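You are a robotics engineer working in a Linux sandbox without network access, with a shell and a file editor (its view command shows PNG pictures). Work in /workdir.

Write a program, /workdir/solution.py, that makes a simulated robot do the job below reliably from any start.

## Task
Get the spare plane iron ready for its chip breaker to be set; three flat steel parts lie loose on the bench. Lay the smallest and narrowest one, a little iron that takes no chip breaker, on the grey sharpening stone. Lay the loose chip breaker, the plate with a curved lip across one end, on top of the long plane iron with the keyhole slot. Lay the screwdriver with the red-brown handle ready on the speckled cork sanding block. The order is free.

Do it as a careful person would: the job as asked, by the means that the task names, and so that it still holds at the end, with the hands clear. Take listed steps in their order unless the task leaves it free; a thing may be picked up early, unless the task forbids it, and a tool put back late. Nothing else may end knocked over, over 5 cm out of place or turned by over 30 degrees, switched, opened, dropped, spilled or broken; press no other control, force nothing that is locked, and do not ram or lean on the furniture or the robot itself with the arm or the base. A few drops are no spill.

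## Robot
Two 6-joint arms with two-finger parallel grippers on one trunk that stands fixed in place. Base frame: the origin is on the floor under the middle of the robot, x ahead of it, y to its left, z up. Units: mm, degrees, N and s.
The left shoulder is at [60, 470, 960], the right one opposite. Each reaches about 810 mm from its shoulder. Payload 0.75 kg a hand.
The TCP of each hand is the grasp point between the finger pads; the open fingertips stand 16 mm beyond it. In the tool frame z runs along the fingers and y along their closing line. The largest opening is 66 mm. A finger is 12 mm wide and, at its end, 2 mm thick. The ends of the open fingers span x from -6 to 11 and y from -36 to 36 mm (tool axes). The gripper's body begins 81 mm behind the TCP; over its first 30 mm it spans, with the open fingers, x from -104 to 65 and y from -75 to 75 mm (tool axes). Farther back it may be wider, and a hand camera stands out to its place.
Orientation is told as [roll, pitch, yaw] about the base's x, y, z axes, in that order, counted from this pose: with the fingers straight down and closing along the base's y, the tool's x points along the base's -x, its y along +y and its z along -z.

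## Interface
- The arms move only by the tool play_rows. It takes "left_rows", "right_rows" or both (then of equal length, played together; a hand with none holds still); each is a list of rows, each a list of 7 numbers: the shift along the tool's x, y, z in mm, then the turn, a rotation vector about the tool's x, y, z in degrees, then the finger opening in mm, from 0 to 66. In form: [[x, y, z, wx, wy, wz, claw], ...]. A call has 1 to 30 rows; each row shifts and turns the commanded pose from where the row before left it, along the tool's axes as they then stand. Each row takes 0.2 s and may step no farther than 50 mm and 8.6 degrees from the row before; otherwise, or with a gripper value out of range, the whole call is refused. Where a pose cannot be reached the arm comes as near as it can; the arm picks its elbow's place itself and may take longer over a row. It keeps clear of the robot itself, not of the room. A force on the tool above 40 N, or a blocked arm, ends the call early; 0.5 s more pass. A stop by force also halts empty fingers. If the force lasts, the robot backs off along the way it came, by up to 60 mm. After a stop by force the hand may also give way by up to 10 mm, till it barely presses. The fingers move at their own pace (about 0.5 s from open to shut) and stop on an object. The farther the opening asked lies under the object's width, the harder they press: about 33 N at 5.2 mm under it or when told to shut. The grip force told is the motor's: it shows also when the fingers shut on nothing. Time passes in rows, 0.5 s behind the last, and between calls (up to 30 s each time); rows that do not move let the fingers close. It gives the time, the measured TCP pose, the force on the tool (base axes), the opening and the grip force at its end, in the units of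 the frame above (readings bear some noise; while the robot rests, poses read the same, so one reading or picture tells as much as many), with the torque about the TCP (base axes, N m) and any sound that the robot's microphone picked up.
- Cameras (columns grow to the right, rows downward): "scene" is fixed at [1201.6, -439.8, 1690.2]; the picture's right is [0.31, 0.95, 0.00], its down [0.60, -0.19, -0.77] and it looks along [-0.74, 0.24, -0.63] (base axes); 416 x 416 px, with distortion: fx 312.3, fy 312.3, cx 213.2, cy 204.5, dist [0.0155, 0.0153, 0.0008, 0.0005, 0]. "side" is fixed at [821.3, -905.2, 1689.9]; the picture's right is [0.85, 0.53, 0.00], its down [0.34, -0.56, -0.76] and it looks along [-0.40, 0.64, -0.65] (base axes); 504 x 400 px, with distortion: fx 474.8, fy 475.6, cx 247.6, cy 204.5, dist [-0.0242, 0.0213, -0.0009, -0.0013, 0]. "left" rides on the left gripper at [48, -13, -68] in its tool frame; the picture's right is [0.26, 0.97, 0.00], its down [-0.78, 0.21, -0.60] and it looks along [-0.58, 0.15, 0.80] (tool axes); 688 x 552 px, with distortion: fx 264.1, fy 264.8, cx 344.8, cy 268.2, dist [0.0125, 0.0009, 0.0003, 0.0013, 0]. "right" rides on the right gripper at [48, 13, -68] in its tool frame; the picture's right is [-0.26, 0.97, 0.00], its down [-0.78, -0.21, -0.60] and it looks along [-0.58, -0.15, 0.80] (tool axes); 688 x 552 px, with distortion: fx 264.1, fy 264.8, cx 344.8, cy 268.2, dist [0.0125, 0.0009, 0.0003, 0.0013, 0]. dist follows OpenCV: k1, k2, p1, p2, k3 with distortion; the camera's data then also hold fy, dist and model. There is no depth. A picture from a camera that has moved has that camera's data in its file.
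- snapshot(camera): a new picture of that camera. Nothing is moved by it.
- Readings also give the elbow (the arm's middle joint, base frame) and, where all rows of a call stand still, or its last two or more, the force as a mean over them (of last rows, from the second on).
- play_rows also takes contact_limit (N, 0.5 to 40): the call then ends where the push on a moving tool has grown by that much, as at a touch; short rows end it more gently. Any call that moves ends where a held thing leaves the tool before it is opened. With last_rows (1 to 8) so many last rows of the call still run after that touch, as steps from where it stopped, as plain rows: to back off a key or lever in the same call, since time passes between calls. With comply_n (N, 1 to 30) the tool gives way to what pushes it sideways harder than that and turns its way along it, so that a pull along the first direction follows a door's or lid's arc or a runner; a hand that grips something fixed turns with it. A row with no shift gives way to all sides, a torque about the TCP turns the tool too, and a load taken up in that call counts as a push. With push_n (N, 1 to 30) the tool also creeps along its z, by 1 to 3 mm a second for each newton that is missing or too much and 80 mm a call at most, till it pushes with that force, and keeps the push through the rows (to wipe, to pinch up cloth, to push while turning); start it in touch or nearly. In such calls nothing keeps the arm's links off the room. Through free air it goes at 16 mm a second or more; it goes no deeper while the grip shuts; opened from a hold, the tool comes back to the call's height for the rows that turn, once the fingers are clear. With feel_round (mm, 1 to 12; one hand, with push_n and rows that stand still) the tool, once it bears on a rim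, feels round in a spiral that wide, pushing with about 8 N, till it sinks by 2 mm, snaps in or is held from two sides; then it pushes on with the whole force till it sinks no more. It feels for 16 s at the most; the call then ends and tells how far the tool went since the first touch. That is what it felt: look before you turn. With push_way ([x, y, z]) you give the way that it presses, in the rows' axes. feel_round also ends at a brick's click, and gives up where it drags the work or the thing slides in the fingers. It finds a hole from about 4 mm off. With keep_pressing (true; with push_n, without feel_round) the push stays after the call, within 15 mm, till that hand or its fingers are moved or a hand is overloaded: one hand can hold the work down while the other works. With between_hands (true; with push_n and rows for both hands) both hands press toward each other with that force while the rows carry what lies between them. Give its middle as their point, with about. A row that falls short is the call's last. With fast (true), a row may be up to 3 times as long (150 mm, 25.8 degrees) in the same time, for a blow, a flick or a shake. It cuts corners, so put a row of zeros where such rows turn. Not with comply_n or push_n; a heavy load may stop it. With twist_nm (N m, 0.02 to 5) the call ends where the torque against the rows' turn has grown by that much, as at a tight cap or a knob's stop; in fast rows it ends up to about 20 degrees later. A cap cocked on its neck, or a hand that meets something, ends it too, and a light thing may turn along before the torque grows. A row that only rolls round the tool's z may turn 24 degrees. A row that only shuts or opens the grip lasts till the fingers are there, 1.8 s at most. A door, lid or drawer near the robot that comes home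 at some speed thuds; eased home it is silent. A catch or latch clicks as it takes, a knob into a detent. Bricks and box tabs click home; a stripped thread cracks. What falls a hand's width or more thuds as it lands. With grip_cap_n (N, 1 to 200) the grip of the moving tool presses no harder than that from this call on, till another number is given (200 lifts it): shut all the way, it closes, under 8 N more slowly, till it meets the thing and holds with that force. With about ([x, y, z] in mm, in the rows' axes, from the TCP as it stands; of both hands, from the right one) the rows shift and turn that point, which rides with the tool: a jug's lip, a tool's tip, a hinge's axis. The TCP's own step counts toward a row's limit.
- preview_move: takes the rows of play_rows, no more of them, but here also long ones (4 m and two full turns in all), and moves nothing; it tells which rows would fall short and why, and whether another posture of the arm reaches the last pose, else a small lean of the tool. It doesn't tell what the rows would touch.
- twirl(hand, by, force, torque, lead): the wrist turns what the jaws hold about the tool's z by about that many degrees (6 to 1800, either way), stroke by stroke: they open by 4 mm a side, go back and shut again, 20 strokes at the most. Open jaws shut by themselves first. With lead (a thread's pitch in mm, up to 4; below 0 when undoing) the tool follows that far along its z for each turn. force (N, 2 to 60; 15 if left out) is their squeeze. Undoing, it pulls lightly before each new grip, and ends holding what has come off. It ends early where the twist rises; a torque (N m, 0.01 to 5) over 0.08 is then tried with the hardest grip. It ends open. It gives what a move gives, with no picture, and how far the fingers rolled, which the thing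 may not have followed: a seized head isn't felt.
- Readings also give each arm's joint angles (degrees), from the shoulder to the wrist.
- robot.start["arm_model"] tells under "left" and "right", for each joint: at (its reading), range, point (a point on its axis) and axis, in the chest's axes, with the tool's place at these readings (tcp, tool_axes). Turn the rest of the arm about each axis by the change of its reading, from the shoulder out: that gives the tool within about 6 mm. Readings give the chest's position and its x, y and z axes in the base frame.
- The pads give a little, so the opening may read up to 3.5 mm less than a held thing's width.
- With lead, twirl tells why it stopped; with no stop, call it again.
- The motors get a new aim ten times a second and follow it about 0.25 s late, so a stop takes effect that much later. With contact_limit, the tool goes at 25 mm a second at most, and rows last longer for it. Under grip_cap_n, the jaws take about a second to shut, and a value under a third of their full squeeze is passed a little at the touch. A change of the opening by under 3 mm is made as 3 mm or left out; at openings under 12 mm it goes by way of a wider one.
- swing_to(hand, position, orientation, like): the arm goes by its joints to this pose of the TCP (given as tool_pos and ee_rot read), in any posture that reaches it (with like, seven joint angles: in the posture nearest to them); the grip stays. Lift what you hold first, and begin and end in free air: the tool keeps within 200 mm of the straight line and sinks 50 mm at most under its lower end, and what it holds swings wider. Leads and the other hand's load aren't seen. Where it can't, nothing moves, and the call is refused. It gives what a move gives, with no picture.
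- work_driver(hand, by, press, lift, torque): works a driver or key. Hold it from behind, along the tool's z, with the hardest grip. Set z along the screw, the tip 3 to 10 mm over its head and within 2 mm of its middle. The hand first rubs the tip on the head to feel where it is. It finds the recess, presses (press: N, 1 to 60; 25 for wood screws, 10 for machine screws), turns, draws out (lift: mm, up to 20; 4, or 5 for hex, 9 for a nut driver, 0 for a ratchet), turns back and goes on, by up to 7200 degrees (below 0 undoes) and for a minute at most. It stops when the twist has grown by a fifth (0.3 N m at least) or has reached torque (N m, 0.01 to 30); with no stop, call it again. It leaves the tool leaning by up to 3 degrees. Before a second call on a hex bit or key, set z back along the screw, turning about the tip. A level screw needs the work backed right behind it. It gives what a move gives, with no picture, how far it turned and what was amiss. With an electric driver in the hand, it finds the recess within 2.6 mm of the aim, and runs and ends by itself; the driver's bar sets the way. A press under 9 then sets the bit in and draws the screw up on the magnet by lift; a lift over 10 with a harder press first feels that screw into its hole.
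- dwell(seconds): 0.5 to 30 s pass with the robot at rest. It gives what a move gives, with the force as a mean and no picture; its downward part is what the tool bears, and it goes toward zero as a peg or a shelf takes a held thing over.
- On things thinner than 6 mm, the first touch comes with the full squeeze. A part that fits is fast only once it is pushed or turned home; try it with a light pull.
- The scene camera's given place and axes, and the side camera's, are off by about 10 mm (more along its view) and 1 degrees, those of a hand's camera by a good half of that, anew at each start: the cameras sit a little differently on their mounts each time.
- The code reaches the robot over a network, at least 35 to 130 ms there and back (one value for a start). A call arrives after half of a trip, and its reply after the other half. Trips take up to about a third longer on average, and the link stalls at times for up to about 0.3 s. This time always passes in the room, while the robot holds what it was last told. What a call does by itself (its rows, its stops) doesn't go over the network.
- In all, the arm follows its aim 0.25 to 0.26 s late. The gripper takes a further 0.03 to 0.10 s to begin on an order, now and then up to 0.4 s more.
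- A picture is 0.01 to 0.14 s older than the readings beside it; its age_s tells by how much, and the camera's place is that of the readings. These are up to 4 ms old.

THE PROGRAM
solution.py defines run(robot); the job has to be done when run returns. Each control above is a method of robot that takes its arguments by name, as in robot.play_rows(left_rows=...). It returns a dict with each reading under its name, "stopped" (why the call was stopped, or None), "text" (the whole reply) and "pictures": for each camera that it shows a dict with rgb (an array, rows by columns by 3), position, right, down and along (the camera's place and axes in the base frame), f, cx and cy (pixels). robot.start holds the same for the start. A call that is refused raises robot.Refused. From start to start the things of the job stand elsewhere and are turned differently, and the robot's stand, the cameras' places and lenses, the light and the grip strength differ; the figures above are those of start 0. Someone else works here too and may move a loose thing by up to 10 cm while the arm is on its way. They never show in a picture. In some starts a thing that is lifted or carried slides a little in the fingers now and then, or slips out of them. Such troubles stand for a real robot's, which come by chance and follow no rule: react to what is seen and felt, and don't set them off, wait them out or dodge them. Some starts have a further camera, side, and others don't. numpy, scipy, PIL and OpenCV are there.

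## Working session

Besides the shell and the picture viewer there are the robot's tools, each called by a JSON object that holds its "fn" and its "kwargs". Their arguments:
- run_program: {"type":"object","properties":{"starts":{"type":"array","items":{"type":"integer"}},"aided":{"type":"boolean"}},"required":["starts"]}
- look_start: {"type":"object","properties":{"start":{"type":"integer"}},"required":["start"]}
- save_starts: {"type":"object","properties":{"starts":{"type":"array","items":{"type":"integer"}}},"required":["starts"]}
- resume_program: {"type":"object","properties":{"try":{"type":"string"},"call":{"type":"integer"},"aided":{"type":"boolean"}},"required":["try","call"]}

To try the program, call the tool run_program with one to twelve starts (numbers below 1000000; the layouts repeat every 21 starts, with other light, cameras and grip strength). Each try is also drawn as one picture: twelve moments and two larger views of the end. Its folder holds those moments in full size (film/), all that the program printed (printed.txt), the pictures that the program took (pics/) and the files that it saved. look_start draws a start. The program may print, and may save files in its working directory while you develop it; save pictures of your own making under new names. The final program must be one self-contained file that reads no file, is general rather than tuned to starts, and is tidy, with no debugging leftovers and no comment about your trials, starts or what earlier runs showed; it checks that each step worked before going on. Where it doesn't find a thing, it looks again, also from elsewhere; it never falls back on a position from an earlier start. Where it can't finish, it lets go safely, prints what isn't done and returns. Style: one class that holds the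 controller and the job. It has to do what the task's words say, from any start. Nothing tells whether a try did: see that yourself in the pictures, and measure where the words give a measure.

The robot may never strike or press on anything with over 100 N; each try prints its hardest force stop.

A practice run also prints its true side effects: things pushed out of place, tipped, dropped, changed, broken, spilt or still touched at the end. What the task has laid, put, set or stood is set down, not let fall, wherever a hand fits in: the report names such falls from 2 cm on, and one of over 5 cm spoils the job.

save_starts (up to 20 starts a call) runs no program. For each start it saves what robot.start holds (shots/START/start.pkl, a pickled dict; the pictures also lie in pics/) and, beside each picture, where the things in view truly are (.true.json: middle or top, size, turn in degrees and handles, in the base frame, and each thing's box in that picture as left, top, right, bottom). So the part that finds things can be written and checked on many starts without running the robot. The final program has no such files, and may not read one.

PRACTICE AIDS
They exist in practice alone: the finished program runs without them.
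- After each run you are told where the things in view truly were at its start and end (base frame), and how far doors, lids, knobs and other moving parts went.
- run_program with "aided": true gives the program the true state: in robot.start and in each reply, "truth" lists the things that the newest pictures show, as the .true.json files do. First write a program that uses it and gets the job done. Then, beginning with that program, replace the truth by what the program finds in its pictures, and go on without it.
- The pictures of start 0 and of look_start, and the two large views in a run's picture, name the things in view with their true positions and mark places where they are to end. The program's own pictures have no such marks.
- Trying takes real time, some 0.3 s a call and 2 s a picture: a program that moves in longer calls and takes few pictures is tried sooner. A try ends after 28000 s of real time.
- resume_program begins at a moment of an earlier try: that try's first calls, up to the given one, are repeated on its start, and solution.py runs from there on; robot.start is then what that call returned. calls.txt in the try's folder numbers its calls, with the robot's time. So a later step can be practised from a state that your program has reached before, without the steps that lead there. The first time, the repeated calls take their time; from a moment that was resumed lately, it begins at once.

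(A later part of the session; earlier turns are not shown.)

```bash
cd /workdir; cat src/a_head.py src/b_things.py src/c_plan.py
```

```text
"""Lay the little iron on the stone, the chip breaker on the long iron and the screwdriver on the cork block.

Lengths are in mm and angles in degrees. A pose is a 4 x 4 matrix in the base frame. A thing's own frame has its
origin on the surface under its middle, x along its length (away from the edge, lip or blade) and z up.
"""
import itertools

import cv2
import numpy as np
from scipy.linalg import block_diag
from scipy.ndimage import map_coordinates
from scipy.optimize import linprog
from scipy.spatial import ConvexHull
from scipy.spatial.transform import Rotation

HANDS = ("left", "right")
BENCH_Z = 880.0

# The arms: shoulders, link lengths and the range of the six joints (the elbow is 0 when stretched).
SHOULDER = {"left": np.array([60.0, 470.0, 960.0]), "right": np.array([60.0, -470.0, 960.0])}
UPPER_ARM, FOREARM, WRIST_TO_TCP = 305.85, 300.0, 199.74
JOINT_LOW = np.array([-170.0, -88.0, 20.0, -165.0, 8.0, -168.0])
JOINT_HIGH = np.array([170.0, 78.0, 160.0, 165.0, 121.0, 168.0])
REACH = 598.0  # from shoulder to wrist, short of full stretch
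JOINTS = {"left": slice(0, 6), "right": slice(6, 12)}  # each arm's share in a vector over all joints

# The hands, in the tool frame.
FINGERS_DOWN = np.diag([-1.0, 1.0, -1.0, 1.0])
TIP = np.array([8.2, 0.0, 16.0])  # between the fingertips' corners on the camera's side
TIP_WIDTH, TIP_THICKNESS = 9.7, 2.3
FULL_OPENING = 66.0


# ---------------------------------------------------------------- poses and kinematics

def shift(x=0.0, y=0.0, z=0.0):
    """Translation; the arguments may be arrays."""
    offset = np.stack(np.broadcast_arrays(x, y, z), -1)
    pose = np.tile(np.eye(4), offset.shape[:-1] + (1, 1))
    pose[..., :3, 3] = offset
    return pose


def turn(axis, angle):
    """Rotation about the axis 'x', 'y' or 'z'; the angle may be an array."""
    angle = np.radians(angle)
    i, j = {"x": (1, 2), "y": (2, 0), "z": (0, 1)}[axis]
    pose = np.tile(np.eye(4), angle.shape + (1, 1))
    pose[..., i, i] = pose[..., j, j] = np.cos(angle)
    pose[..., j, i], pose[..., i, j] = np.sin(angle), -np.sin(angle)
    return pose


def step_pose(step):
    """The pose of a shift and a rotation vector."""
    pose = shift(*step[:3])
    pose[:3, :3] = Rotation.from_rotvec(step[3:], degrees=True).as_matrix()
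    return pose


def step_between(a, b):
    """The shift and rotation vector that lead from pose a to pose b, in a's axes."""
    relative = np.linalg.inv(a) @ b
    return np.r_[relative[:3, 3], Rotation.from_matrix(relative[:3, :3]).as_rotvec(degrees=True)]


def apply(pose, points):
    return np.asarray(points) @ np.swapaxes(pose[..., :3, :3], -1, -2) + (
        pose[:3, 3] if pose.ndim == 2 else pose[..., None, :3, 3])


def heading(pose):
    return np.degrees(np.arctan2(pose[..., 1, 0], pose[..., 0, 0]))


def combinations(*values):
    """One row for each way to choose from these lists of values."""
    return np.array(list(itertools.product(*values)), float)


def wrap(angle):
    return (angle + 180.0) % 360.0 - 180.0


def forward(hand, q):
    return (shift(*SHOULDER[hand]) @ turn("z", q[0]) @ turn("y", q[1]) @ shift(z=UPPER_ARM) @ turn("y", q[2])
            @ shift(z=FOREARM) @ turn("z", q[3]) @ turn("y", q[4]) @ turn("z", q[5]) @ shift(z=WRIST_TO_TCP))


def slopes_of(measure, q):
    """How a measure changes with each of these joint angles."""
    return (np.array([measure(q + 0.01 * unit) for unit in np.eye(len(q))]) - measure(q)).T / 0.01


def inverse(hand, tool):
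    """Joint angles for tool poses, elbow up. Out of reach the elbow's angle is 0."""
    wrist = tool[..., :3, 3] - WRIST_TO_TCP * tool[..., :3, 2] - SHOULDER[hand]
    base = np.degrees(np.arctan2(wrist[..., 1], wrist[..., 0]))
    cosine = np.clip(((wrist ** 2).sum(-1) - UPPER_ARM ** 2 - FOREARM ** 2) / (2 * UPPER_ARM * FOREARM), -1, 1)
    elbow = np.arccos(cosine)
    shoulder = np.degrees(np.arctan2(np.hypot(wrist[..., 0], wrist[..., 1]), wrist[..., 2])
                          - np.arctan2(FOREARM * np.sin(elbow), UPPER_ARM + FOREARM * cosine))
    elbow = np.degrees(elbow)
    m = turn("y", -shoulder - elbow) @ turn("z", -base) @ tool
    rest = np.degrees([np.arctan2(m[..., 1, 2], m[..., 0, 2]), np.arccos(np.clip(m[..., 2, 2], -1, 1)),
                       np.arctan2(m[..., 2, 1], -m[..., 2, 0])])
    return np.stack([base, shoulder, elbow, *rest], -1)


def hand_pose(x, y, z, direction, tilt):
    """The tool with its fingertips at x, y, z, leaning by tilt so that the fingers point towards direction."""
    return shift(x, y, z) @ turn("z", direction) @ turn("y", -np.asarray(tilt)) @ FINGERS_DOWN @ shift(*-TIP)


PARK = {hand: hand_pose(330, 0.85 * SHOULDER[hand][1], BENCH_Z + 250, 0, 10) for hand in HANDS}


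def friction_leads(q):
    """How far each joint's command has to lead it against friction, going backward and going forward."""
    lever = (UPPER_ARM * np.sin(np.radians(q[1])) + FOREARM * np.sin(np.radians(q[1] + q[2]))) / 500
    return (np.array([-0.18, -1.15 - 1.35 * lever, -1.0, -0.25, -0.25, -0.17]),
            np.array([0.18, -0.28, -0.1, 0.2, 0.22, 0.17]))


def offset_doubt(hand):
    """The covariance of the joint readings' errors: degrees each, but only millimetres at the tool together."""
    q = inverse(hand, hand_pose(500, 0.4 * SHOULDER[hand][1], BENCH_Z + 60, 0, 15))
    slopes = slopes_of(lambda q: forward(hand, q)[:3, 3], q) / 5.0
    return np.linalg.inv(np.diag(np.array([1.0, 0.7, 1.2, 2.2, 2.0, 2.5]) ** -2) + slopes.T @ slopes)


OFFSET_DOUBT = block_diag(*map(offset_doubt, HANDS))


def sighted(sighting, offsets):
    """A thing's pose from the hand that saw it, that arm's joint readings and the pose seen in the tool frame."""
    hand, q, in_tool = sighting
    return forward(hand, q + offsets[JOINTS[hand]]) @ in_tool


def within_reach(hand, tools):
    """Tool poses, drawn level towards the shoulder as far as the arm's reach demands."""
    wrist = tools[..., :3, 3] - WRIST_TO_TCP * tools[..., :3, 2] - SHOULDER[hand]
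    share = np.sqrt(REACH ** 2 - wrist[..., 2] ** 2) / np.hypot(wrist[..., 0], wrist[..., 1])
    return shift(*(wrist[..., i] * np.minimum(share - 1, 0) for i in (0, 1))) @ tools


def line(start, goal, pace):
    """The poses that follow start on the straight way to goal, at most pace mm or a fifth of that in degrees apart."""
    step = step_between(start, goal)
    count = int(max(np.linalg.norm(step[:3]), 5 * np.linalg.norm(step[3:])) / pace + 0.99)
    return [start @ step_pose(step * (i + 1) / count) for i in range(count)]


def path_over(hand, start, goal, heights, pace):
    """Tool poses from over start to over goal, the fingertips at these two heights, turning as the wrist allows."""
    places, leans = [], []
    for pose, height in zip((start, goal), heights):
        tip = apply(pose, TIP)
        outward = np.degrees(np.arctan2(*(tip - SHOULDER[hand])[1::-1]))
        direction = outward + wrap(heading(pose @ FINGERS_DOWN) - outward)
        places.append([*tip[:2], height, direction])
        leans.append(turn("z", -direction) @ shift(*-tip) @ pose @ shift(*TIP))
    way, leaning = np.subtract(places[1], places[0]), step_between(*leans)
    count = int(max(np.linalg.norm(way[:3]), 5 * np.hypot(way[3], np.linalg.norm(leaning))) / (0.9 * pace)) + 1
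    return [shift(x, y, z) @ turn("z", direction) @ leans[0] @ step_pose(leaning * i / count) @ shift(*-TIP)
            for i, (x, y, z, direction) in enumerate(np.linspace(*places, count + 1))]


def inclination(pose):
    return np.degrees(np.arccos(np.clip(pose[2, 2], -1, 1)))


def lean_and_height(pose):
    return np.r_[np.degrees(pose[:2, 2]), pose[2, 3] - BENCH_Z]


def levelled(pose):
    """A thing's pose without the slight lean that the errors of arm and fit give it."""
    return shift(*pose[:3, 3]) @ turn("z", heading(pose)) if inclination(pose) < 7 else pose


def lies_on_bench(pose):
    return inclination(pose) < 1 and pose[2, 3] < BENCH_Z + 14

# ---------------------------------------------------------------- the things

SMALL, LONG, BREAKER = "little iron", "long iron", "chip breaker"
STONE, CORK, DRIVER = "sharpening stone", "cork block", "screwdriver"
JOBS = {SMALL: STONE, BREAKER: LONG, DRIVER: CORK}
SEARCH_ORDER = (STONE, CORK, DRIVER, LONG, BREAKER, SMALL)
ATTEMPTS, PATIENCE = 25, 6  # tries for a part in all, and in a row without getting it off its place
EDGE_MARGIN = 25.0  # how far a part's middle is kept from where the bench may end
PLACE_HEIGHT = {STONE: 26.0, LONG: 2.0, CORK: 30.0}

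# Half outlines as (x, y, z) along the left side: of the top face, or for the screwdriver of its axis and radius.
BREAKER_SLOPE = 5.3
HALF_OUTLINE = {
    SMALL: [(-54.5, 17.5, 0.5), (-48.7, 17.5, 3), (45.9, 17.5, 3), (52.8, 12.1, 3), (55, 0, 3)],
    LONG: [(-86.5, 25.4, 2), (49.6, 25.4, 2), (85.1, 16.3, 2), (86.5, 13, 2)],
    BREAKER: [(x, y, 9 + x * np.tan(np.radians(BREAKER_SLOPE)))
              for x, y in ((-64, 25.4), (39.6, 25.4), (61, 17.1), (63.7, 12))],
    STONE: [(-101.5, 38, 26), (101.5, 38, 26)],
    CORK: [(-55, 31, 30), (55, 31, 30)],
    DRIVER: [(x, r, 10 + 0.07 * x) for x, r in (
        (-73, 6), (-61, 6), (-47, 2.4), (-24.2, 2.4), (-24, 7), (-11.7, 7), (-10.5, 10.5), (-1, 9.1), (13, 13),
        (27, 14.1), (45, 15.5), (57, 14.6), (67, 14), (73, 7.6))],
}
# How each part is gripped: where along it, its width there, and the fingertips' height over its support.
GRIP_X = {SMALL: 0.0, BREAKER: 0.0, DRIVER: 30.0}
GRIP_WIDTH = {SMALL: 35.0, BREAKER: 50.8, DRIVER: 31.0}
LEAST_GRIP = {SMALL: 29.0, BREAKER: 45.0, DRIVER: 18.0}  # the opening that still shows it to be held
GRIP_Z = {SMALL: 0.0, BREAKER: 0.0, DRIVER: 4.0}
LANDING_RISK = {SMALL: 1.0, BREAKER: 0.15, DRIVER: 0.0}  # how much it matters that a fingertip lands on thin steel
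# How far over that height the fingertips make their last stop, and how far under it they are told to go.
HOVER_Z = {SMALL: 9.0, BREAKER: 15.0, DRIVER: 14.0}
PRESS_Z = {SMALL: 5.0, BREAKER: 3.0, DRIVER: 0.0}
DOWN_Z = {SMALL: 2.8, BREAKER: 3.6, DRIVER: 3.0}  # how far over it they may end
PLACE_TOLERANCE = {SMALL: 4.0, BREAKER: 2.0, DRIVER: 4.0}
# The least room for a finger beside a part, and what lack of room costs: a round handle gives way to the finger.
LEAST_ROOM = {SMALL: 1.5, BREAKER: 1.5, DRIVER: -3.0}
CROWDING_COST = {SMALL: 1.0, BREAKER: 1.0, DRIVER: 0.25}
# Where the shut fingertips hook a part to draw it along: x, z, how far off its middle line they start (not at all
# in a slot) and the lever with which it swings round.
HOOKS = {SMALL: [(-8, -5, 0, np.inf)], BREAKER: [(-3, 0, 0, np.inf)],
         DRIVER: [(25, 8, 25, np.inf), (-45, 3, 14, -115), (55, 8, 25, 110)]}
# The points of a part that have to lie over its target.
FOOTING = {
    SMALL: [(x, y, 0) for x in (-55, 55) for y in (-17.5, 17.5)],
    BREAKER: [(-56, 0, 0), (30, 0, 0)],
    DRIVER: [(-5, 0, 0), (50, 0, 0)],
}


def outline(name):
    """The closed outline, counter-clockwise from above."""
    left = np.array(HALF_OUTLINE[name], float)
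    return np.vstack([left * [1, -1, 1], left[::-1][left[::-1, 1] > 0]])


def along_sides(corners, spacing, closed=True):
    """Evenly spread points on a polygon's sides, and the sides' directions there."""
    corners = np.asarray(corners, float)
    points, directions = [], []
    for a, b in zip(corners, np.roll(corners, -1, 0) if closed else corners[1:]):
        length = np.linalg.norm(b - a)
        count = int(length / spacing + 0.3)
        points += [a + (b - a) * (i + 0.5) / count for i in range(count)]
        directions += [(b - a) / length] * count
    return np.reshape(points, (-1, 3)), np.reshape(directions, (-1, 3))


def bulk(name):
    """Points on the thing's upper rims, for keeping clear of it."""
    points = along_sides(outline(name), 6.0)[0]
    if name == DRIVER:
        points[:, 2] += 0.8 * np.abs(points[:, 1])
    if name == STONE:
        points = np.vstack([points, along_sides(outline(name) * [1.16, 1.21, 0.7], 8.0)[0]])
    return points


BULK = {name: bulk(name) for name in HALF_OUTLINE}

HALF_SIZE = {name: np.abs(outline(name)).max(0)[:2] for name in HALF_OUTLINE}


def distances(name, pose, points):
    """How far points lie, seen from above, outside the rectangle round a thing; below 0 inside it."""
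    beyond = np.abs(apply(np.linalg.inv(pose), points)[..., :2]) - HALF_SIZE[name]
    return np.linalg.norm(np.maximum(beyond, 0), axis=-1) + np.minimum(beyond.max(-1), 0)


def resting(name, pose, poses):
    """The pose in which a thing that is let go here comes to lie on the bench and the other things."""
    flat = shift(*pose[:2, 3], BENCH_Z) @ turn("z", heading(pose))
    grid = combinations(np.linspace(-1, 1, 15), np.linspace(-1, 1, 7), [0]) * [*HALF_SIZE[name], 0]
    heights = np.zeros(len(grid))
    for other in set(poses) & set(PLACE_HEIGHT) if name in JOBS else ():
        heights = np.maximum(heights, PLACE_HEIGHT[other] * (distances(other, poses[other], apply(flat, grid)) < 0))
    if heights.max() < 5:
        return flat
    along, across, height = linprog([GRIP_X[name], 0, 1], -(grid + [0, 0, 1]), -heights, bounds=(None, None)).x
    return flat @ shift(z=height) @ turn("y", -np.degrees(np.arctan(along))) @ turn("x", np.degrees(np.arctan(across)))

# ---------------------------------------------------------------- planning

def grip_pose(part, side, tilt, offset):
    """The tool in the part's frame: the fingers point along it (side 0) or against it (side 180)."""
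    return hand_pose(GRIP_X[part] + offset, 0.0, GRIP_Z[part], side, tilt)


def excess(value, scale):
    return (np.maximum(value, 0.0) / scale) ** 2


def strain(hand, tools):
    """What tool poses cost the arm: little at ease, much near full stretch, infinite beyond a joint's range."""
    q = inverse(hand, tools)
    cost = (excess(52 - q[..., 2], 13) + excess(25 - q[..., 4], 12) + excess(np.abs(q[..., 5]) - 130, 30)
            + excess(9 - np.minimum(q - JOINT_LOW, JOINT_HIGH - q), 3).sum(-1))
    return np.where(((q > JOINT_LOW) & (q < JOINT_HIGH)).all(-1), cost, np.inf)


def free_gaps(tools, half_width, obstacles):
    """The room for each finger (at -y and +y) beside a part of this half width, less the finger's own thickness."""
    x, y, z = np.moveaxis(apply(np.linalg.inv(tools), obstacles), -1, 0)
    depth = np.maximum(TIP[2] - z, 0)
    beside = (x < TIP[0] + 0.22 * depth + 5) & (x > TIP[0] - TIP_WIDTH - 0.34 * depth - 5) & (z < TIP[2] + 6)
    room = np.where(beside & (depth < 100), np.abs(y) - half_width - TIP_THICKNESS - 0.42 * depth, np.inf)
    return np.stack([np.where(y * side > 0, room, np.inf).min(-1, initial=np.inf) for side in (-1, 1)], -1)


def low_and_high(part, pose, obstacles):
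    """The obstacles around a part: those that a fingertip beside it may land on, and those that stand higher."""
    low = apply(np.linalg.inv(pose), obstacles)[:, 2] < 6.5
    return obstacles[low & (distances(part, pose, obstacles) > 0)], obstacles[~low]


def body_clearance(hand, tools, obstacles):
    """The least distance from the gripper's body and camera to the obstacles and the bench."""
    camera = np.array([48.0, -13.0 if hand == "left" else 13.0, -68.0])
    local = apply(np.linalg.inv(tools), obstacles)
    to_body = np.linalg.norm(local - np.clip(local, [-104, -75, -200], [65, 75, -81]), axis=-1).min(-1, initial=99)
    to_camera = np.linalg.norm(local - camera, axis=-1).min(-1, initial=99) - 22
    heights = apply(tools, [camera, (65, 0, -81), (-104, 0, -81)])[..., 2] - BENCH_Z - [22, 0, 0]
    return np.minimum(np.minimum(to_body, to_camera), heights.min(-1))


def pose_cost(hand, tools, part, obstacles):
    """The cost of gripping or releasing the part at these tool poses."""
    cost = strain(hand, tools)
    for index in np.array_split(np.flatnonzero(np.isfinite(cost)), cost.size // 500 + 1):
        chosen = tools.reshape(-1, 4, 4)[index]
        gaps = free_gaps(chosen, GRIP_WIDTH[part] / 2, obstacles)
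        clearance = body_clearance(hand, chosen, obstacles)
        cost.flat[index] += (CROWDING_COST[part] * excess(11 - gaps, 3).sum(-1)
                             + np.where(clearance > 8, excess(25 - clearance, 10), np.inf))
    return cost


def goal_poses(part):
    """Ways for a part to lie on its target, in the target's frame, and what each costs."""
    target = JOBS[part]
    if part == BREAKER:
        return shift([-8.0, 8.0], 0.0, PLACE_HEIGHT[target]) @ turn("z", [0.0, 180.0]), np.array([0.0, 8.0])
    x, y, yaw = combinations(range(-40, 41, 10), (-8, 0, 8), range(0, 360, 10)).T
    footing = np.array(FOOTING[part])
    poses = shift(x, y, PLACE_HEIGHT[target]) @ turn("z", yaw) @ shift(-footing[:, 0].mean())
    margin = (np.array(HALF_OUTLINE[target][1][:2]) - np.abs(apply(poses, footing)[..., :2])).min((1, 2))
    cost = excess(margin.max() - margin, 7) + (x / 40) ** 2 + np.sin(np.radians(yaw)) ** 2
    return poses[margin > 6], cost[margin > 6]


GOALS = {part: goal_poses(part) for part in JOBS}


def grip_options(part):
    """The ways to hold a part, as (side, tilt, offset), and what each costs."""
    offsets = {SMALL: range(-30, 31, 10), BREAKER: range(-20, 21, 10), DRIVER: range(-10, 11, 10)}[part]
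    options = combinations((0, 180), range(5, 46, 5), offsets)
    return options, excess(options[:, 1] - 10, 14) + (options[:, 2] / 15) ** 2


GRIPS = {part: grip_options(part) for part in JOBS}


def plan_goal(hand, part, grips, target_pose, obstacles):
    """For each grip the cheapest way to lay the part on its target: its cost and its index in GOALS."""
    poses, cost = GOALS[part]
    total = cost + pose_cost(hand, (target_pose @ poses)[None] @ grips[:, None], part, obstacles)
    return total.min(1), total.argmin(1)


def relay_spots(part, front, obstacles):
    """Poses for the part on the bench between the arms, away from everything else, and what each costs."""
    x, y, yaw = combinations(front + np.arange(EDGE_MARGIN, 145, 10), range(-120, 181, 12), range(0, 360, 15)).T
    poses = shift(x, y, BENCH_Z) @ turn("z", yaw)
    inside = apply(poses, outline(part))[..., 0].min(1) - front
    apart = np.array([distances(part, pose, obstacles).min() for pose in poses])
    usable = (apart > 8) & (inside > -20)
    return poses[usable], (excess(25 - apart, 8) + excess(15 - inside, 12))[usable]


def obstacle_points(poses, *left_out):
    return np.vstack([apply(pose, BULK[name]) for name, pose in poses.items() if name not in left_out]
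                     + [np.zeros((1, 3))])


def pick_costs(part, pose, obstacles):
    """For each hand, what it costs to take a part that lies at this pose with each of its grips."""
    options, option_cost = GRIPS[part]
    tools = pose @ grip_pose(part, *options.T)
    low, high = low_and_high(part, pose, obstacles)
    landing = np.minimum(excess(11 - free_gaps(tools, GRIP_WIDTH[part] / 2, low), 3), 14).sum(-1)
    on_rim = (free_gaps(tools, GRIP_WIDTH[part] / 2, high) < LEAST_ROOM[part] - 7).any(-1)  # that would tip the cork
    cost = option_cost + LANDING_RISK[part] * landing + 200 * on_rim
    return {hand: cost + pose_cost(hand, tools, part, high) for hand in HANDS}


def least_pick_cost(part, pose, obstacles):
    return min(costs.min() for costs in pick_costs(part, pose, obstacles).values())


def plan(part, poses, front, bias):
    """Choose how to move a part: (cost, hand, grip, spot). With a spot it is laid on the bench there, to be taken
    afresh; without, it goes straight to its target. bias lists a hand, a grip and what grips like it cost extra."""
    target, obstacles = JOBS[part], obstacle_points(poses, part)
    options, option_cost = GRIPS[part]
    grips, pick = grip_pose(part, *options.T), pick_costs(part, poses[part], obstacles)
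    for hand, option, extra in bias:
        spread = [1, 12, 12] if extra > 0 else [1, 40, 60]
        pick[hand] += extra * np.exp(-(((options - option) / spread) ** 2).sum(1))
    lay = {hand: plan_goal(hand, part, grips, poses[target], obstacle_points(poses, part, target))[0] for hand in HANDS}
    plans = [((pick[hand] + lay[hand]).min(), hand, options[(pick[hand] + lay[hand]).argmin()], None) for hand in HANDS]
    relay_cost = 3.0
    if min(plan[0] for plan in plans) > relay_cost + min(pick[hand].min() for hand in HANDS):
        spots, spot_cost = relay_spots(part, front, obstacles)
        if len(spots):
            tools = spots[:, None] @ grips
            strains = {hand: strain(hand, tools) for hand in HANDS}
            onward = np.min([option_cost + lay[hand] + strains[hand] for hand in HANDS], axis=(0, 2))
            for hand in HANDS:
                total = pick[hand] + strains[hand] + (relay_cost + spot_cost + onward)[:, None]
                best = np.argsort(total, axis=None)[:300]
                spot, grip = np.unravel_index(best, total.shape)
                total = (pick[hand][grip] + pose_cost(hand, tools[spot, grip], part, obstacles)
                         + (relay_cost + spot_cost + onward)[spot])
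                plans.append((total.min(), hand, options[grip[total.argmin()]], spots[spot[total.argmin()]]))
    return min(plans, key=lambda plan: plan[0])


def drags(part, pose):
    """Ways to draw a part along the bench: the fingertips' start and end, and the part's poses on the way."""
    flat = shift(*pose[:2, 3], BENCH_Z) @ turn("z", heading(pose))
    for (x, z, off, lever), angle, length in itertools.product(HOOKS[part], range(10, 360, 20), range(25, 126, 20)):
        way = apply(turn("z", angle), [1.0, 0, 0])
        if off and abs(way[1]) < 0.7:
            continue
        steps = np.outer(way, np.linspace(0, length, 8))
        stages = flat @ shift(*steps) @ shift(x) @ turn("z", np.degrees(np.arctan(steps[1] / lever))) @ shift(-x)
        start = [x, 0, z] - off * way / abs(way[1])
        yield apply(pose, start), apply(flat, start + (length + 0.3 * off) * way), stages


def plan_drag(part, poses, front):
    """Choose how to draw a part to where it is easier to grip: (cost, hand, tool at the start, tool at the end)."""
    obstacles = obstacle_points(poses, part)
    high = obstacles[obstacles[:, 2] > BENCH_Z + 6.5]
    direction, tilt = combinations(range(0, 360, 15), range(10, 46, 5)).T
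    plans = [(np.inf, None, None, None)]
    for start, end, stages in drags(part, poses[part]):
        apart = distances(part, stages, obstacles).min(1)
        if apart[-1] < 3 or apart.min() < min(apart[0], 3) - 4 or stages[-1, 0, 3] < front + EDGE_MARGIN:
            continue
        tools = hand_pose(*np.linspace(start, end, 4).T[..., None], direction, tilt)
        onward = min(least_pick_cost(part, stages[-1], obstacles), stages[-1, 0, 3] / 5)  # or at least come nearer
        pushing = np.cos(np.radians(direction) - np.arctan2(*(end - start)[1::-1])) + 1
        cost = (onward + np.linalg.norm(end - start) / 40 + excess(tilt - 15, 14) + pushing
                + excess(8 - free_gaps(tools, 0.0, high), 1.5).max(0).sum(-1))
        for hand in HANDS:
            ends = tools[[0, -1]]
            total = cost + (strain(hand, ends) + excess(25 - body_clearance(hand, ends, obstacles), 5)).sum(0)
            plans.append((total.min(), hand, *ends[:, total.argmin()]))
    return min(plans, key=lambda plan: plan[0])


def way_out(part, pose, front, obstacles):
    """The shortest level shift that draws a part clear of what lies on or against it, but not to the bench's edge."""
    angles, lengths = np.radians(np.arange(0, 360, 30))[:, None], np.arange(0, 81, 5)
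    shifts = shift(lengths * np.cos(angles), lengths * np.sin(angles))
    apart = distances(part, shifts @ pose, obstacles[np.linalg.norm(obstacles - pose[:3, 3], axis=1) < 160])
    crowding = np.maximum(4 - apart, 0).sum(-1)
    outward = min(front + EDGE_MARGIN - pose[0, 3], 0) - shifts[..., 0, 3]
    cost = lengths + 3 * crowding + 0.2 * np.cumsum(crowding, axis=1) + excess(outward, 2)
    return shifts[np.unravel_index(cost.argmin(), cost.shape)]
```

```bash
cd /workdir; cat src/d_vision.py src/e_find.py
```

```text
# ---------------------------------------------------------------- seeing

# The share of edge points that has to fit: where a thing is expected on another or on the bench, anywhere else,
# and to end a search.
FAINT_FIT, FAIR_FIT, GOOD_FIT, SURE_FIT = 0.62, 0.68, 0.78, 0.9


def arc(x, radius, start, end, z):
    angles = np.radians(np.linspace(start, end, 7))
    return [(x + radius * np.cos(a), radius * np.sin(a), z) for a in angles]


def slot(x0, x1, radius, z):
    return arc(x1, radius, 90, -90, z) + arc(x0, radius, -90, -270, z)


def on_breaker(points):
    return [(x, y, 9 + x * np.tan(np.radians(BREAKER_SLOPE))) for x, y, _ in points]


# Holes run clockwise, so that the material is always on an edge's left.
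HOLES = {
    SMALL: [slot(-18.9, 2.7, 4.4, 3), arc(45.7, 4.0, 360, 51, 3)],
    LONG: [arc(63.9, 5.3, 90, -90, 2) + arc(-52.8, 9.2, -35, -325, 2)],
    BREAKER: [on_breaker(slot(-9.0, 2.5, 5.6, 0)),
              on_breaker([(31.2, 3.6, 0), (36.2, 3.6, 0), (36.2, -3.6, 0), (31.2, -3.6, 0)])],
}
SOLID_X = {SMALL: [*range(-44, -26, 3), *range(12, 38, 3)], BREAKER: [*range(-44, -17, 3), *range(42, 58, 3)]}


def edge_model(name):
    """Points on a thing's edges, and the edges' directions there. Round parts have no fixed edges and are left out."""
    loops = [along_sides(outline(name), 3.0)] + [along_sides(hole, 2.8) for hole in HOLES.get(name, [])]
    points, directions = (np.vstack(column) for column in zip(*loops))
    keep = {DRIVER: points[:, 0] < -28, BREAKER: points[:, 0] > -46}.get(name, slice(None))
    return points[keep], directions[keep]


def driver_model(on_edge):
    """The edges of the screwdriver's blade and points on its oval handle, as it lies flat or on its narrow side."""
    x, angle = (a.ravel() for a in np.meshgrid(np.r_[1:66:4, 67:74:2], np.radians(np.arange(0, 360, 10))))
    radius, axis = (np.interp(x, *np.array(HALF_OUTLINE[DRIVER]).T[[0, i]]) for i in (1, 2))
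    width, height = (0.82, 1.0) if on_edge else (1.0, 0.82)
    handle, lift = np.c_[x, width * radius * np.cos(angle), axis + height * radius * np.sin(angle)], [0, 0, 2.3 * on_edge]
    points, directions = EDGES[DRIVER]
    keep = points[:, 0] > (-47 if on_edge else -99)
    return points[keep] + lift, directions[keep], handle + lift


EDGES = {name: edge_model(name) for name in HALF_OUTLINE}
DRIVER_MODELS = driver_model(False), driver_model(True)


def edges_seen(name, camera):
    """The thing's edges in each way that it may lie, for a camera at this place in its frame. The screwdriver's
    handle shows its silhouette, and may hide the blade."""
    if name != DRIVER:
        yield EDGES[name]
        return
    for points, directions, handle in DRIVER_MODELS:
        facing = Rotation.align_vectors([camera - handle.mean(0)], [[0, 0, 1]])[0].as_matrix()
        body, blade = (local[:, :2] / -local[:, 2:] for local in ((handle - camera) @ facing, (points - camera) @ facing))
        hull = ConvexHull(body)
        bare = (blade @ hull.equations[:, :2].T + hull.equations[:, 2]).max(1) > 0.04
        rim = along_sides(handle[hull.vertices], 2.5)
        yield tuple(np.vstack([a[bare], b[rim[0][:, 0] > 8]]) for a, b in zip((points, directions), rim))


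def finger_edges(opening):
    """Points on the fingertips' silhouettes in the tool frame, and the edges' directions there."""
    lines = []
    for side in (-1, 1):
        inner = opening / 2 - 0.27
        outer_corner = np.array([TIP[0], inner + TIP_THICKNESS, TIP[2]])
        near_corner, far_corner = np.array([TIP[0], inner, TIP[2]]), np.array([TIP[0] - TIP_WIDTH, inner, TIP[2]])
        outer_way, inner_way = np.array([0.22, 0.40, -1]), np.array([-0.34, 0.09, -1])
        for line in ((outer_corner + 30 * outer_way, outer_corner + outer_way),
                     (near_corner - [1, 0, 0], far_corner + [1, 0, 0]),
                     (far_corner + inner_way, far_corner + 22 * inner_way)):
            lines.append(along_sides((np.array(line) * [1, side, 1])[::side], 1.2, closed=False))
    return tuple(np.vstack(column) for column in zip(*lines))


def finger_hulls(opening):
    corners = np.array([(9.5, -1.5, 17.5), (9.5, 4, 17.5), (-3, -1.5, 17.5), (-36, 5, -80), (20, 0, -30),
                        (20, 25, -30), (20, 42, -48), (-36, 42, -80)])
    return [(corners + [0, opening / 2, 0]) * [1, side, 1] for side in (-1, 1)]


def project(view, points):
    """Pixel positions of points in the base frame; far outside for what is behind the camera."""
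    local = (points - view["camera"][:3, 3]) @ view["camera"][:3, :3]
    ahead = local[..., 2] > 0.15 * np.linalg.norm(local, axis=-1)
    x, y = (np.where(ahead, local[..., i] / np.maximum(local[..., 2], 1e-6), 6.0) for i in (0, 1))
    k1, k2, p1, p2, k3 = view["dist"]
    r2 = np.minimum(x * x + y * y, 4.0)
    gain = 1 + r2 * (k1 + r2 * (k2 + r2 * k3))
    return np.stack([view["cx"] + view["f"] * (x * gain + 2 * p1 * x * y + p2 * (r2 + 2 * x * x)),
                     view["cy"] + view["fy"] * (y * gain + 2 * p2 * x * y + p1 * (r2 + 2 * y * y))], -1)


def project_edges(view, pose, points, directions):
    """Pixel positions of edge points, and the unit normals that point away from the material."""
    pixels = project(view, apply(pose, points))
    way = project(view, apply(pose, points + 0.1 * directions)) - pixels
    return pixels, way[:, ::-1] * [-1, 1] / (np.linalg.norm(way, axis=1, keepdims=True) + 1e-9)


def sample(image, pixels, order=1):
    return map_coordinates(image, [pixels[..., 1], pixels[..., 0]], order=order, mode="nearest")


def colour_channels(rgb):
    """Brightness, warmth and redness as logarithms, whose steps don't depend on exposure or colour cast."""
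    rgb = cv2.GaussianBlur(rgb.astype(np.float32), (0, 0), 0.8) + 10
    return np.log([rgb.mean(2), rgb[..., 0] / rgb[..., 2], rgb[..., 0] / rgb[..., 1]])


def hide(view, points, margin, filled=True):
    """Mark the convex hull of these points in the picture, or just its rim, as not to be looked at."""
    local = apply(np.linalg.inv(view["camera"]), points)
    local[:, 2] = np.maximum(local[:, 2], 0.2 * np.linalg.norm(local, axis=1))
    hull = cv2.convexHull(np.rint(project(view, apply(view["camera"], local))).astype(np.int32))
    if filled:
        cv2.fillConvexPoly(view["free"], hull, 0)
    cv2.polylines(view["free"], [hull], True, 0, 2 * margin)


def edge_strength(name, brightness, warmth, redness):
    """How much a step in the three channels, taken outward, looks like this thing's edge."""
    if name == "finger":
        return brightness
    if name == STONE:
        return 1.4 * warmth
    if name == CORK:
        return np.hypot(0.7 * np.minimum(brightness, 0), 2 * np.minimum(redness, 0))
    if name == DRIVER:
        return np.sqrt(0.3 * brightness ** 2 + warmth ** 2 + 3 * np.minimum(redness, 0) ** 2)
    return np.hypot(0.7 * brightness, 1.4 * np.maximum(warmth, 0))


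def find_edges(view, name, pixels, normals, reach):
    """Search along the normals: the offset in pixels of each point's edge, and its strength."""
    offsets = np.arange(-reach - 1, reach + 1.1, 0.5)
    spread = np.linspace(-1, 1, 7 if name == CORK else 3) * (6 if name == CORK else 1.5)
    grid = (pixels[:, None, None] + offsets[:, None, None] * normals[:, None, None]
            + spread[:, None] * (normals[:, ::-1] * [1, -1])[:, None, None])
    profiles = np.array([sample(channel, grid).mean(-1) for channel in view["channels"]])
    strength = edge_strength(name, *(profiles[..., 2:] - profiles[..., :-2]))
    offsets = offsets[1:-1]
    peak = (strength[:, 1:-1] >= strength[:, :-2]) & (strength[:, 1:-1] >= strength[:, 2:])
    merit = peak * np.sqrt(np.maximum(strength[:, 1:-1], 0)) * np.exp(-0.5 * (offsets[1:-1] / reach) ** 2)
    best, rows = merit.argmax(1) + 1, np.arange(len(pixels))
    before, at, after = (strength[rows, best + i] for i in (-1, 0, 1))
    refined = offsets[best] + np.clip(0.25 * (before - after) / (before - 2 * at + after - 1e-9), -0.25, 0.25)
    return refined, np.where(merit.max(1) > 0, at, 0)


def fit_edges(view, name, model, pose, sigma, reaches, prior=None):
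    """Refine a pose so that the model's edges lie on the picture's. sigma tells how far it may lie from the prior
    pose, as a shift and a turn in its own axes. Gives the pose, which points are in sight and which fit."""
    prior = pose if prior is None else prior
    points, directions = model
    for reach in reaches:
        pixels, normals = project_edges(view, pose, points, directions)
        in_sight = sample(view["free"], pixels, 0) > 0
        offsets, strength = find_edges(view, name, pixels, normals, reach)
        usable = in_sight & (strength > (0.025 if name == CORK else 0.035))
        slopes = np.stack([((project(view, apply(pose @ nudge, points)) - pixels) * normals).sum(1) / 0.01
                           for nudge in NUDGES], 1)
        stiffness = (0.8 * reach / np.asarray(sigma, float)) ** 2
        drift, step = step_between(prior, pose), np.zeros(6)
        for _ in range(6):
            weights = usable / (1 + ((offsets - slopes @ step) / (0.3 * reach)) ** 2) ** 2
            step = np.linalg.solve((slopes.T * weights) @ slopes + np.diag(stiffness),
                                   (slopes.T * weights) @ offsets - stiffness * drift)
        pose = pose @ step_pose(step)
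    return pose, in_sight, usable & (np.abs(offsets - slopes @ step) < 0.6 * reach)


NUDGES = [step_pose(0.01 * unit) for unit in np.eye(6)]


def camera_pose(picture):
    pose = shift(*picture["position"])
    axes = np.array([picture["right"], picture["down"], picture["along"]]).T
    pose[:3, :3] = Rotation.from_matrix(axes).as_matrix()
    return pose


def make_view(picture, camera):
    view = {key: picture[key] for key in ("rgb", "f", "cx", "cy")}
    view.update(fy=picture.get("fy", picture["f"]), dist=picture.get("dist", [0.0] * 5), camera=camera,
                channels=colour_channels(picture["rgb"]), free=np.zeros(picture["rgb"].shape[:2], np.uint8))
    view["free"][4:-4, 4:-4] = 1
    return view


def calibrate_mount(picture, mount, opening):
    """The camera's true pose in the tool frame, from the open fingertips in its picture, and the share that fits."""
    view, model = make_view(picture, mount), finger_edges(opening)
    normals = project_edges(view, np.eye(4), *model)[1]
    brightness = cv2.GaussianBlur(view["channels"][0], (0, 0), 2.5)
    offsets = combinations(*[np.arange(-16.5, 17, 1.5)] * 3)
    pixels = project(view, model[0][::3] + offsets[:, None])
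    steps = sample(brightness, pixels + normals[::3], 0) - sample(brightness, pixels - normals[::3], 0)
    start = shift(*offsets[np.minimum(steps, 0.2).mean(1).argmax()])
    pose, _, fits = fit_edges(view, "finger", model, start, [6, 6, 6, 0.5, 0.5, 0.5], (6, 4, 2, 1.5))
    return np.linalg.inv(pose) @ mount, fits.mean()


def inner_points(name):
    """Points well inside the thing's top, beside any holes."""
    if name == DRIVER:
        return np.array([(x, y, 12 + 0.07 * x) for x in range(14, 64, 4) for y in (-6, 0, 6)], float)
    x = np.repeat(np.linspace(-0.8, 0.85, 22) * HALF_SIZE[name][0], 2)
    width, z = (np.interp(x, *np.array(HALF_OUTLINE[name]).T[[0, i]]) for i in (1, 2))
    return np.c_[x, 0.62 * width * np.resize([-1, 1], len(x)), z]


def has_its_colour(view, name, pose):
    """Whether the surface at this pose stands out from the wood around it as the thing's does."""
    points, directions = along_sides(outline(name), 5.0)
    inside, around = (project(view, apply(pose, p))
                      for p in (inner_points(name), points + 9 * np.cross(directions, [0, 0, 1])))
    inside, around = (p[sample(view["free"], p, 0) > 0] for p in (inside, around))
    if min(len(inside), len(around)) < 6:
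        return name == LONG and len(around) >= 6  # the breaker may cover it
    brightness, warmth, redness = (np.median(sample(c, inside)) - np.median(sample(c, around)) for c in view["channels"])
    grain = np.median(np.hypot(*(sample(view["channels"][0], inside + e) - sample(view["channels"][0], inside - e)
                                 for e in 0.5 * np.eye(2))))
    if name == DRIVER:
        return redness > 0.18
    if name == CORK:
        return (brightness > 0.08 or redness > 0.06) and warmth > -0.15 and grain > 0.01
    if name == STONE:
        return warmth < -0.15 and grain > 0.01
    return (warmth < -0.03 or brightness > 0.3) and grain < 0.03


def groove_depth(view, name, pose):
    """How much a part's middle line stands out where it should be solid, as it does on the long iron's slot."""
    x = np.array(SOLID_X.get(name, []), float)[:, None]
    points = np.stack(np.broadcast_arrays(x, [-10, 0, 10], np.interp(x, *np.array(HALF_OUTLINE[name]).T[::2])), -1)
    pixels = project(view, apply(pose, points))
    pixels = pixels[(sample(view["free"], pixels, 0) > 0).all(1)]
    if len(pixels) < 3:
        return 0.0
    brightness, warmth = (sample(channel, pixels) @ [-0.5, 1, -0.5] for channel in view["channels"][:2])
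    return np.median(np.hypot(0.7 * brightness, 1.4 * warmth))


def refine(view, name, pose, slack, tilt, check_colour):
    """Fit a thing that lies within about slack of this pose. Gives its pose and how well it fits, from 0 to 1."""
    models = edges_seen(name, (np.linalg.inv(pose) @ view["camera"])[:3, 3])
    return max((fit_model(view, name, model, pose, slack, tilt, check_colour) for model in models), key=lambda fit: fit[1])


def fit_model(view, name, model, pose, slack, tilt, check_colour):
    (points, directions), camera = model, (np.linalg.inv(pose) @ view["camera"])[:3, 3]
    if (sample(view["free"], project(view, apply(pose, points)), 0) > 0).mean() < 0.15:
        return pose, 0.0
    scale = view["f"] / np.linalg.norm(camera)
    widest = np.clip(slack * scale, 4, 30)
    finest = np.clip(1.6 * scale, 2, 5) if name == DRIVER else np.clip(1.1 * scale, 2, 3.5)
    reaches = np.r_[widest, np.geomspace(widest, finest, 5)]
    sigma = [1.5 * slack, 1.5 * slack, slack, tilt / 3 if name == DRIVER else tilt, tilt, 0.7 * slack]
    fitted, in_sight, fits = fit_edges(view, name, model, pose, sigma, reaches)
    crosswise = np.abs(directions @ [0, camera[2], -camera[1]]) > 0.3 * np.linalg.norm(camera[1:])
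    groups = in_sight & crosswise, in_sight & ~crosswise
    if in_sight.mean() < (0.2 if name == LONG else 0.33) or groups[0].sum() < 3 or groups[1].sum() < 14:
        return pose, 0.0
    change = step_between(pose, fitted)
    if np.linalg.norm(change[3:5]) > 4 * tilt or abs(change[2]) > 3 * slack:
        return pose, 0.0
    quality = min(np.mean([fits[group].mean() for group in groups]), 0.75 + 0.35 * in_sight.mean())
    if slack > 5 or quality < SURE_FIT:  # a sure fit just where it was expected needs no other proof
        if (groups[0].sum() < 7 or check_colour and not has_its_colour(view, name, fitted)
                or groove_depth(view, name, fitted) > 0.12):
            return pose, 0.0
    return fitted, quality


def likeness(name, channels, seen):
    """How much each pixel of a bench map looks like the thing rather than like the wood."""
    light = seen & (channels[0] > np.percentile(channels[0][seen], 80) - 0.7)
    brightness, warmth, redness = (c - np.median(c[light]) for c in channels)
    if name == DRIVER:
        value = (redness - 0.1) / 0.2
    elif name == CORK:
        value = np.minimum(redness / 0.06, brightness / 0.25)
    else:
        value = (0.8 * np.maximum(brightness - 0.1, 0) - warmth / 0.22) * (brightness > -0.7)
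    return np.where(seen, np.clip(value, -0.2, 1), 0.2).astype(np.float32)


def candidates(view, name, centre, span, count):
    """The likeliest poses of a thing on the bench within span of centre, by its colour and outline."""
    cell = 2.5
    corners = outline(name)[outline(name)[:, 0] > -12] if name == DRIVER else outline(name)
    radius = int(np.linalg.norm(corners[:, :2], axis=1).max() * 1.12 / cell) + 6
    xs, ys = (c + cell * np.arange(-(s // cell) - radius, s // cell + radius + 1) for c, s in zip(centre, span))
    x, y = np.meshgrid(xs, ys)
    plane = np.stack([x, y, np.full_like(x, BENCH_Z + corners[:, 2].mean())], -1)
    pixels = project(view, plane)
    rays = view["camera"][:3, 3] - plane
    seen = (sample(view["free"], pixels, 0) > 0) & (rays[..., 2] > 0.4 * np.linalg.norm(rays, axis=-1))
    if seen.sum() < 300:
        return []
    like = likeness(name, [sample(cv2.GaussianBlur(c, (0, 0), 1), pixels) for c in view["channels"]], seen)
    best, best_yaw = -np.inf, 0
    for yaw, scale in itertools.product(range(0, 360 if name == DRIVER else 180, 6), (0.9, 1.0, 1.1)):
        body = np.zeros((2 * radius + 1,) * 2, np.uint8)
        polygon = apply(turn("z", yaw), corners)[:, :2] * scale / cell + radius
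        cv2.fillPoly(body, [np.rint(8 * polygon).astype(np.int32)], 1, shift=3)
        rim = cv2.dilate(body, cv2.getStructuringElement(cv2.MORPH_ELLIPSE, (9, 9))) - body
        score = cv2.matchTemplate(like, (body / body.sum() - rim / rim.sum()).astype(np.float32), cv2.TM_CCORR)
        best, best_yaw = np.maximum(best, score), np.where(score > best, yaw, best_yaw)
    poses = []
    while len(poses) < count and best.max() > 0.2:
        row, column = np.unravel_index(best.argmax(), best.shape)
        poses.append(shift(xs[column + radius], ys[row + radius], BENCH_Z) @ turn("z", best_yaw[row, column]))
        best[max(row - 7, 0):row + 8, max(column - 7, 0):column + 8] = 0
    return poses


def best_fit(view, name, guesses, tilt, expected=None):
    """Refine one guess after another, each a pose and its slack, until one surely fits. A fit counts for less if it
    lies far from the expected pose."""
    best = (None, 0.0)
    for guess, slack in guesses:
        pose, quality = refine(view, name, guess, slack, tilt if inclination(guess) < 1 else 8.0, lies_on_bench(guess))
        if expected is not None:
            quality -= np.clip((np.linalg.norm(step_between(expected, pose)[:3] * [1, 1, 1.5]) - 6) / 130, 0, 0.1)
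        best = max(best, (pose, quality), key=lambda fit: fit[1])
        if best[1] > SURE_FIT:
            break
    return best


def detect(view, name, poses, centre, span, tilt):
    """Search the bench for a thing. Gives its pose and how well it fits."""
    variants = ([shift(x) for x in (0, -12, 12)] if name == DRIVER else
                turn("z", [0, 180]) if name in (SMALL, LONG, BREAKER) else [np.eye(4)])
    guesses = ((resting(name, pose @ variant, poses), slack) for pose in candidates(view, name, centre, span, 8)
               for slack in (7, 14) for variant in variants)
    if name == SMALL and STONE in poses:  # it hardly stands out from the stone
        on_stone = itertools.product(range(-42, 43, 14), (0, -13, 13), variants)
        guesses = itertools.chain(guesses, ((poses[STONE] @ shift(x, y, PLACE_HEIGHT[STONE]) @ variant, 9)
                                            for x, y, variant in on_stone))
    return best_fit(view, name, guesses, tilt)


def locate(view, name, poses, span, tilt):
    """Find a thing at or near the pose it had, else within span of it. Gives its pose or None."""
    expected = poses[name]
    guesses = [(expected, 5), (expected, 10), (expected, 18)]
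    guesses += [(expected @ shift(x, y), 8) for x, y in ((-12, 0), (12, 0), (0, -12), (0, 12), (-24, 0), (24, 0))]
    best = best_fit(view, name, guesses, tilt, expected)
    if best[1] < GOOD_FIT and span:
        propped = ((expected @ shift(z=abs(pitch) / 2) @ turn("y", pitch), slack)
                   for pitch in (9, -9, 18, -18) for slack in (6, 14) if name not in (STONE, CORK))
        for pose, quality in (best_fit(view, name, propped, tilt),
                              detect(view, name, poses, expected[:2, 3], (span, span), tilt)):
            if quality > max(GOOD_FIT, best[1] + 0.1):
                best = pose, quality
    return best[0] if best[1] > (FAIR_FIT if lies_on_bench(expected) else FAINT_FIT) else None


def locate_fallen(view, name, poses, tilt):
    """Find a part that fell near its known pose and may lean on other things. Gives its pose or None."""
    steps = sorted(itertools.product(range(-36, 37, 18), range(-48, 49, 12), (0, -18, 18)), key=np.linalg.norm)
    guesses = ((resting(name, poses[name] @ shift(x, y) @ turn("z", yaw), poses), 9) for x, y, yaw in steps)
    best = detect(view, name, poses, poses[name][:2, 3], (130, 130), tilt)
    if best[1] < SURE_FIT:
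        best = max(best, best_fit(view, name, guesses, tilt + 3), key=lambda fit: fit[1])
    return best[0] if best[1] > GOOD_FIT else None


def mask(view, name, pose, whole):
    """Keep a thing that was found from lending its edges to others."""
    if whole:
        hide(view, apply(pose, outline(name) * [1.04, 0.9, 1]), 1)
    if name == STONE:
        hide(view, apply(pose, EDGES[name][0]), 2, filled=False)


def share_in_sight(view, name, pose):
    return (sample(view["free"], project(view, apply(pose, BULK[name])), 0) > 0).mean()
```

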